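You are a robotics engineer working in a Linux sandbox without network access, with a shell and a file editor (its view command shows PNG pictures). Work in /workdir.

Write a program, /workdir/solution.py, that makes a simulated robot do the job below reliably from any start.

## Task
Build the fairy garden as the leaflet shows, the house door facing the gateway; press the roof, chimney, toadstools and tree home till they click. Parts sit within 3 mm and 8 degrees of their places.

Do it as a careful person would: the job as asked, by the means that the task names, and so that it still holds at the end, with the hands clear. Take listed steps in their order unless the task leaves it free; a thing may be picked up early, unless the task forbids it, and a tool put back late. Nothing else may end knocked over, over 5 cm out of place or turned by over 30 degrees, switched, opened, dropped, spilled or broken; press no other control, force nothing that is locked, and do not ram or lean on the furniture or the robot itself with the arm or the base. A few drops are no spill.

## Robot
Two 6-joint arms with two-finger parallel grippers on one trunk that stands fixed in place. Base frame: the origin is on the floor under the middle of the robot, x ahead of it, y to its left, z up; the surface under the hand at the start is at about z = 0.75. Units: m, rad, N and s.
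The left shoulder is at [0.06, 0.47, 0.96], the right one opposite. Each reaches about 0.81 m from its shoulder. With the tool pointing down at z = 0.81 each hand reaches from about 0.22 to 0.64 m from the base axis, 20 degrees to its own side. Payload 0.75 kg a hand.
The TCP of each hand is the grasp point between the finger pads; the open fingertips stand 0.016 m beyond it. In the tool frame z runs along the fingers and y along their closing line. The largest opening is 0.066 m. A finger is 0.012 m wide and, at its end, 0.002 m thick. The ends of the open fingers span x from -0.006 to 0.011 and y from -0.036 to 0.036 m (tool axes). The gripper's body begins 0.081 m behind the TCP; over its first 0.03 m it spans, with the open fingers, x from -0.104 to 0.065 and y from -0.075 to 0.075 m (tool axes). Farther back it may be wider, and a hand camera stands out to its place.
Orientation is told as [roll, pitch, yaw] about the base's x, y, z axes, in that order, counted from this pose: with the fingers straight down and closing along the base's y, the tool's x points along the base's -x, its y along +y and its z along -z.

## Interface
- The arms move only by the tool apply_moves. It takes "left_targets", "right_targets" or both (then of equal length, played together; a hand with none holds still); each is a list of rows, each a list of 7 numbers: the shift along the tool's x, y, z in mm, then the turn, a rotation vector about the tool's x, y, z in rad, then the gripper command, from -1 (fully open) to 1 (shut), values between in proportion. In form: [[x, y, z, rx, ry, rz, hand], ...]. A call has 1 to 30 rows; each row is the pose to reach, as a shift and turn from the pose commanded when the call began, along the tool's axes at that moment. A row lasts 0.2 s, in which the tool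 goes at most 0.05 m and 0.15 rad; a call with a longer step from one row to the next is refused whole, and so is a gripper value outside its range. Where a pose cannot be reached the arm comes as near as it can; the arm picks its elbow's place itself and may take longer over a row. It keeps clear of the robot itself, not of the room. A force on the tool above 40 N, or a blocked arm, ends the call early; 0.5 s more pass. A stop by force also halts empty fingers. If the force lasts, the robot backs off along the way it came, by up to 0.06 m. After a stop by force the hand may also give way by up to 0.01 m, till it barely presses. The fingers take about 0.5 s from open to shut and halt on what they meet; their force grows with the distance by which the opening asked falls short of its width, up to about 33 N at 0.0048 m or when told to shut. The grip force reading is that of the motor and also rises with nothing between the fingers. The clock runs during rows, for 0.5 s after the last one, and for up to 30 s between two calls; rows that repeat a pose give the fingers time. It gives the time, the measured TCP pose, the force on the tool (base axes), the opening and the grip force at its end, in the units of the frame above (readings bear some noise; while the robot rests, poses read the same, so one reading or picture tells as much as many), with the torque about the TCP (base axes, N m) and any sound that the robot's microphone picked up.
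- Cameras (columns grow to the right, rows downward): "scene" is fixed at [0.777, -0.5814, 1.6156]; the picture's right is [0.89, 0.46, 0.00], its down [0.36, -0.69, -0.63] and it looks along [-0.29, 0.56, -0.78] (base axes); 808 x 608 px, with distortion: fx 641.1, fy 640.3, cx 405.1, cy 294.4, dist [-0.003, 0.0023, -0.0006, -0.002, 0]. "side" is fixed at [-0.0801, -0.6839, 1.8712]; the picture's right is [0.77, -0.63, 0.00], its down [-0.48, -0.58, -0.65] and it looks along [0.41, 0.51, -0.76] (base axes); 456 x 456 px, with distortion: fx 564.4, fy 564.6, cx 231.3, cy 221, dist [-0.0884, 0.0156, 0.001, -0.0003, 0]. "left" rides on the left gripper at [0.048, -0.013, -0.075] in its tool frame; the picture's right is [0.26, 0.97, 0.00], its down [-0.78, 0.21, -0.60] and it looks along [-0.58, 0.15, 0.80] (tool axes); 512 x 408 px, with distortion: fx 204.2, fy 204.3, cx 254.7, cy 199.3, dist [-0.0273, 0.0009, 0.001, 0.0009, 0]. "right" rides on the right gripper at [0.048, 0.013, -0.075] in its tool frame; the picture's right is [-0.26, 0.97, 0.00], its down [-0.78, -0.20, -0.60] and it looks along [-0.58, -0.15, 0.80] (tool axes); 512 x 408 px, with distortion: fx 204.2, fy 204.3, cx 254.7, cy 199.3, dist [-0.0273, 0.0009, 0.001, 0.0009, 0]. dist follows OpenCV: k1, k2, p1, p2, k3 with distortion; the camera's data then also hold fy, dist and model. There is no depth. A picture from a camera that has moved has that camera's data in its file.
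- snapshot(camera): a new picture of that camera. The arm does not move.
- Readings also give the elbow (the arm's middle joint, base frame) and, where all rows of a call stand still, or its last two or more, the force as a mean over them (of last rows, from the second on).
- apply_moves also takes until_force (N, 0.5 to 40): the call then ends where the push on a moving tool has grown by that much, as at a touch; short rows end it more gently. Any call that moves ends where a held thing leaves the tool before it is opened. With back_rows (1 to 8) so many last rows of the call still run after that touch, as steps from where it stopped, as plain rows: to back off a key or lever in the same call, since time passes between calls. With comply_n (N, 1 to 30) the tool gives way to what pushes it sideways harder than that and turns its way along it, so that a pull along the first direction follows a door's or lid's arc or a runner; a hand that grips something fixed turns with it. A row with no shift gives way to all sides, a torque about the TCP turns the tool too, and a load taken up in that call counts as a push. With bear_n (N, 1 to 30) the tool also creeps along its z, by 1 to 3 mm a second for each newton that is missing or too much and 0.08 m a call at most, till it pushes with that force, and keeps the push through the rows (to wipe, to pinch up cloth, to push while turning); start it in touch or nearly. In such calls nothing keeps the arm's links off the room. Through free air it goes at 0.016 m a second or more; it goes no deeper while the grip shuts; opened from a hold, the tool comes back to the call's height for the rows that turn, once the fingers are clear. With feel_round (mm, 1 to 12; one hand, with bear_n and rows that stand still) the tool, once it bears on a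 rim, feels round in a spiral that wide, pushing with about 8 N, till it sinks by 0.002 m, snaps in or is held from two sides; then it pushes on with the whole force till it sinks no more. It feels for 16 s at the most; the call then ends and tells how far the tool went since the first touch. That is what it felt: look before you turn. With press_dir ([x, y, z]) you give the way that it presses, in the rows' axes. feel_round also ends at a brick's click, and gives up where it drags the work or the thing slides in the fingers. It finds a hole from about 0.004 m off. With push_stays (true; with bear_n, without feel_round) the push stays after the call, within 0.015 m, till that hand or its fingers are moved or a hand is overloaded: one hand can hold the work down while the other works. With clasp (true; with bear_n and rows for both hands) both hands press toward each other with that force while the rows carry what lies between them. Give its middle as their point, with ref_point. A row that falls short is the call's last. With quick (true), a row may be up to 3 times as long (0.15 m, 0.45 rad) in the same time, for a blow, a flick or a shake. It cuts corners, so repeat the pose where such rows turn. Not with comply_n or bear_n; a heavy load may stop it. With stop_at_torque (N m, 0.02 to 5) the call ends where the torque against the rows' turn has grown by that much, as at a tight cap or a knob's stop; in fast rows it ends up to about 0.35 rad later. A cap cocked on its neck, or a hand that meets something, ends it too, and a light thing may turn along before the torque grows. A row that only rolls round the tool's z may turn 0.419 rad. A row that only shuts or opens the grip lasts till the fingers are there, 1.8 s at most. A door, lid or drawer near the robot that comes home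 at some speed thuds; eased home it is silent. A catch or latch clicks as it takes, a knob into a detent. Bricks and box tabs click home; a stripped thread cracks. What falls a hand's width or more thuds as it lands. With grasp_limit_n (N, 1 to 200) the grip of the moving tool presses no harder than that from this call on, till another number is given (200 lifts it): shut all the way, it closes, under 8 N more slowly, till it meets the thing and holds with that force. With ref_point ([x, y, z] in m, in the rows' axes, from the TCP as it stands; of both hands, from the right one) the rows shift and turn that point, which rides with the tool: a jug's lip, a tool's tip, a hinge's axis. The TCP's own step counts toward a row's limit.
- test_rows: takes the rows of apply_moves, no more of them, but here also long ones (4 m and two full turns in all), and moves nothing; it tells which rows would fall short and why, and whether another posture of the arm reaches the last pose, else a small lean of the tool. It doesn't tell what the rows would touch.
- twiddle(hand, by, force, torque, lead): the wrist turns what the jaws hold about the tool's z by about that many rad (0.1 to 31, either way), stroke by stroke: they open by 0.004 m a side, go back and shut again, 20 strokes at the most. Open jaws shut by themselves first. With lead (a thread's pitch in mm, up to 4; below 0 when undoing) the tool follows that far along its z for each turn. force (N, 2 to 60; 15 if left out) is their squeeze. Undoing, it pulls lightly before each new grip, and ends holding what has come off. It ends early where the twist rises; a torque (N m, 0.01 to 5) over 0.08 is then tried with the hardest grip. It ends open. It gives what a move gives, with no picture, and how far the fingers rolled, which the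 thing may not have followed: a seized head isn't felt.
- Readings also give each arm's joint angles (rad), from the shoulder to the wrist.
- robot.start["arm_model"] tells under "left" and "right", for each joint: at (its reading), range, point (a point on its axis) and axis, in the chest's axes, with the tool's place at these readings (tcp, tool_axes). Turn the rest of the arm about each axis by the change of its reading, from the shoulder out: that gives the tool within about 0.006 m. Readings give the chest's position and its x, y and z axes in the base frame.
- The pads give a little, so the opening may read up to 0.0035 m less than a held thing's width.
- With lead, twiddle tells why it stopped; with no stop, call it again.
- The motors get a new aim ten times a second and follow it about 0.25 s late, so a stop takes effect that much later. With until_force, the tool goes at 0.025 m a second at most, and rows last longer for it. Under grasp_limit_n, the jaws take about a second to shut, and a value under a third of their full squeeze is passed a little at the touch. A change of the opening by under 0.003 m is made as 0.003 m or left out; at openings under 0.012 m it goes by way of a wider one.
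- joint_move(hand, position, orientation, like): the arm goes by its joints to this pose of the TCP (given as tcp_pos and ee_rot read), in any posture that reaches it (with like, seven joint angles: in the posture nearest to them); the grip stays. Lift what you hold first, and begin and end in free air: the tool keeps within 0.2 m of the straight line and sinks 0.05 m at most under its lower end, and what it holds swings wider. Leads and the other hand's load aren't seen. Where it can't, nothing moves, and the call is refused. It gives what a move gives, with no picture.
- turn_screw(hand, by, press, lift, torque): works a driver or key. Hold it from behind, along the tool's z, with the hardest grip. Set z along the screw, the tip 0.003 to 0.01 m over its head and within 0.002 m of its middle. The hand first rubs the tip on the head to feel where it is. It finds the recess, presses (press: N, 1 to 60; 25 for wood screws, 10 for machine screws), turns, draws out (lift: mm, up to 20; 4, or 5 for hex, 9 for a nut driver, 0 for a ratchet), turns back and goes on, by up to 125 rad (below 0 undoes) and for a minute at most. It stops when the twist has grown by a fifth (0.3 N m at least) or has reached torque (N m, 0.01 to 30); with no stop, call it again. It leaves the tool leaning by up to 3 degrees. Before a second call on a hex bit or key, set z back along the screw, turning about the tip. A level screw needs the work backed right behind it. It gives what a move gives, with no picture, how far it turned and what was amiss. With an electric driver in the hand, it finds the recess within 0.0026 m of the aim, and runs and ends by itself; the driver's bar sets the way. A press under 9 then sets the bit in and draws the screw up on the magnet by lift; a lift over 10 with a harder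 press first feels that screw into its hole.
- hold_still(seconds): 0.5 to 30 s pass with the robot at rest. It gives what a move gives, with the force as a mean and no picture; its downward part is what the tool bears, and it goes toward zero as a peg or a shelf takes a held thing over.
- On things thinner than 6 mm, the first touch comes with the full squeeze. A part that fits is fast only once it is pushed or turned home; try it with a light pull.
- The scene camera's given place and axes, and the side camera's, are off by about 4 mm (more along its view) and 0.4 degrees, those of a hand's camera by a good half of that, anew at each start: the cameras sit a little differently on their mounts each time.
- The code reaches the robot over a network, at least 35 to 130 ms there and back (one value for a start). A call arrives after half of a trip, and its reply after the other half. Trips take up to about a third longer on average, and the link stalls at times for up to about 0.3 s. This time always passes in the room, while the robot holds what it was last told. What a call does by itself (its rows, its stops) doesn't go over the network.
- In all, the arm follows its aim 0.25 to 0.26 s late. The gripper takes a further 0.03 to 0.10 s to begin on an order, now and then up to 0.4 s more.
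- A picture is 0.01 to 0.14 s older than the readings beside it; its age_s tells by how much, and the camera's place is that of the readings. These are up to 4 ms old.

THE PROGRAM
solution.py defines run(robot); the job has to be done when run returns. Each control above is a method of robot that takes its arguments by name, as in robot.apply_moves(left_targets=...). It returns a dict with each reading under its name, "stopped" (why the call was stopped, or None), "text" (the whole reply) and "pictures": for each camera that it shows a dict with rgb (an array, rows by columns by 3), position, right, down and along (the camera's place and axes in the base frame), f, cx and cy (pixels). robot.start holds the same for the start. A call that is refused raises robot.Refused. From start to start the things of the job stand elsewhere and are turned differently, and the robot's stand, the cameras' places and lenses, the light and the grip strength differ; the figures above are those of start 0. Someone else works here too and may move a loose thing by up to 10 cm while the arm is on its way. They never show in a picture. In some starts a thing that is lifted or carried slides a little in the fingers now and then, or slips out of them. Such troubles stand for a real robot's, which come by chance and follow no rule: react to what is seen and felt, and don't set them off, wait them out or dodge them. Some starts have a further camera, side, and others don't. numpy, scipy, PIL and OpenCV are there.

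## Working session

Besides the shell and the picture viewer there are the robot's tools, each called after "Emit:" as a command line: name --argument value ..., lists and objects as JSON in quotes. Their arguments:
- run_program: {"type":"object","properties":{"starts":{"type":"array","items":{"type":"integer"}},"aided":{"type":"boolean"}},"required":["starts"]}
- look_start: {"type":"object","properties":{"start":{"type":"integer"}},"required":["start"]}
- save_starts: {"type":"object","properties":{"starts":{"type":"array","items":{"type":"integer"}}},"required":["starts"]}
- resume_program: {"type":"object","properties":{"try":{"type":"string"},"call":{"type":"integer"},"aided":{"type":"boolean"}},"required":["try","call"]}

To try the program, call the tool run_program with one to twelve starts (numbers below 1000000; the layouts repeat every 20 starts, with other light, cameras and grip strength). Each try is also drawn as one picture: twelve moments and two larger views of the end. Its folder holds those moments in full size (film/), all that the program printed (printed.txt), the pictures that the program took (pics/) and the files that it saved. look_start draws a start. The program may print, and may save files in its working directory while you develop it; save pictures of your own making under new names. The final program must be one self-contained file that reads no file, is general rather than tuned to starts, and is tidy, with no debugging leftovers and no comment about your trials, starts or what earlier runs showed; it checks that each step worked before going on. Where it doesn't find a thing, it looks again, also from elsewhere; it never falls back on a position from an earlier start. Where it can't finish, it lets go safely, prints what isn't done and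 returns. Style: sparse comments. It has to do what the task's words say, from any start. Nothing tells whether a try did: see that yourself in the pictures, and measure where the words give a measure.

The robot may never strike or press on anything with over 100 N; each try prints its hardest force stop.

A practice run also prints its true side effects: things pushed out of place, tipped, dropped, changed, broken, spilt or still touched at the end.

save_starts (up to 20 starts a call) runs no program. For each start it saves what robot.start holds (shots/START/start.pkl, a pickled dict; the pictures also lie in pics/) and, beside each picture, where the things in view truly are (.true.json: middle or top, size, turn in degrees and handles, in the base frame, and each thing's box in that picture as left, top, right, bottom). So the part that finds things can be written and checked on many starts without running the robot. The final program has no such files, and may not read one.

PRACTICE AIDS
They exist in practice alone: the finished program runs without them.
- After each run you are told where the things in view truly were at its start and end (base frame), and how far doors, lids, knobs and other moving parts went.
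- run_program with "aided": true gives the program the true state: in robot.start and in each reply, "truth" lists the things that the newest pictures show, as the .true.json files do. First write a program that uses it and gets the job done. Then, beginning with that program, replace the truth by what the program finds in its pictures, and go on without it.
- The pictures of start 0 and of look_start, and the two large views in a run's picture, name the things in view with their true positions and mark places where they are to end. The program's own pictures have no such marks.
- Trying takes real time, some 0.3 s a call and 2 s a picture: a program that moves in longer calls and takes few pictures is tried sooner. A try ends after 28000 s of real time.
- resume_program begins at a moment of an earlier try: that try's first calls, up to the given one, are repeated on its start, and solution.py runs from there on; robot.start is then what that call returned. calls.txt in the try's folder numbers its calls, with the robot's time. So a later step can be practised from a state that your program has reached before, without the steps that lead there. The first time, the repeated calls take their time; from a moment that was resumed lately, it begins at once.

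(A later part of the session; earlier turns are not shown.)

View /workdir/v/a.png

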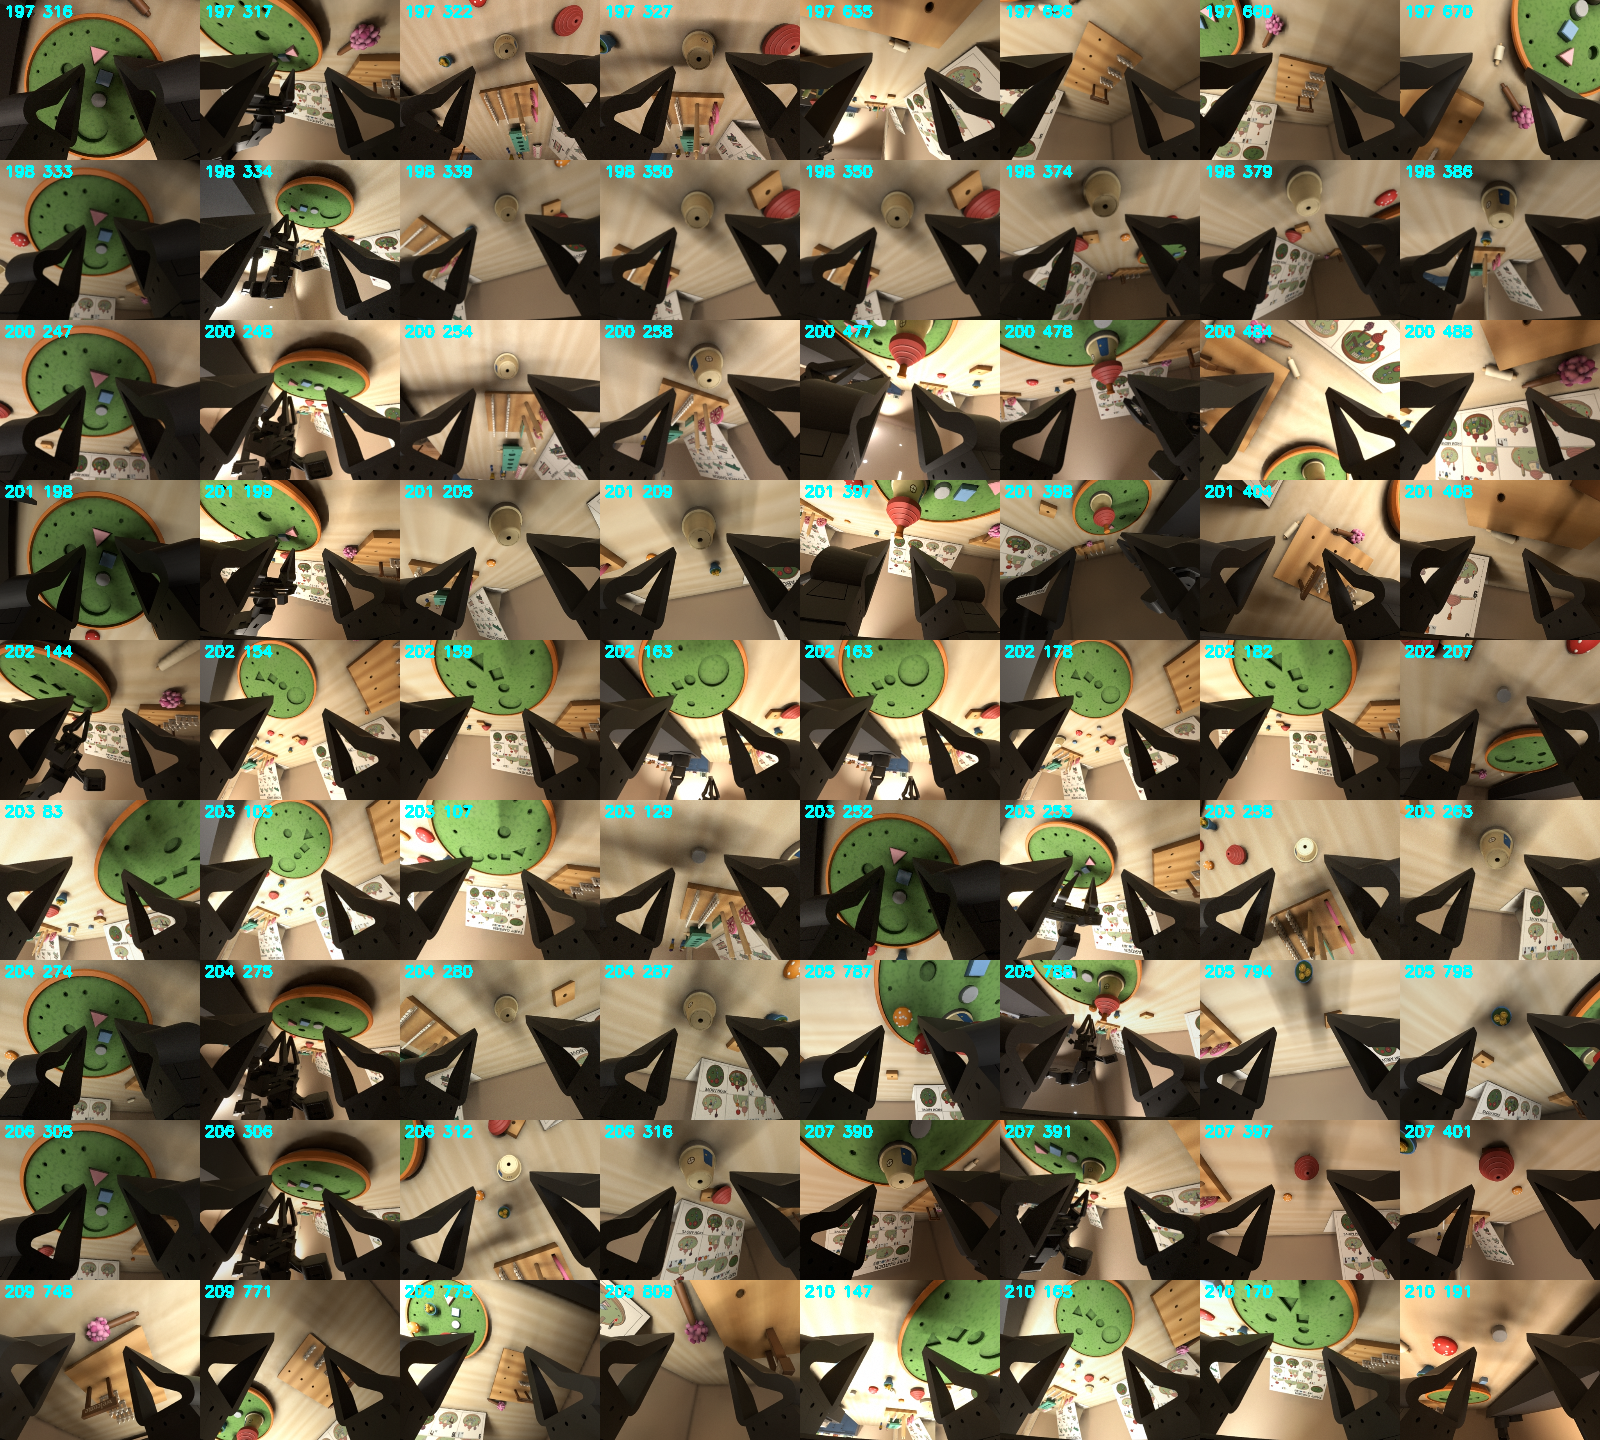

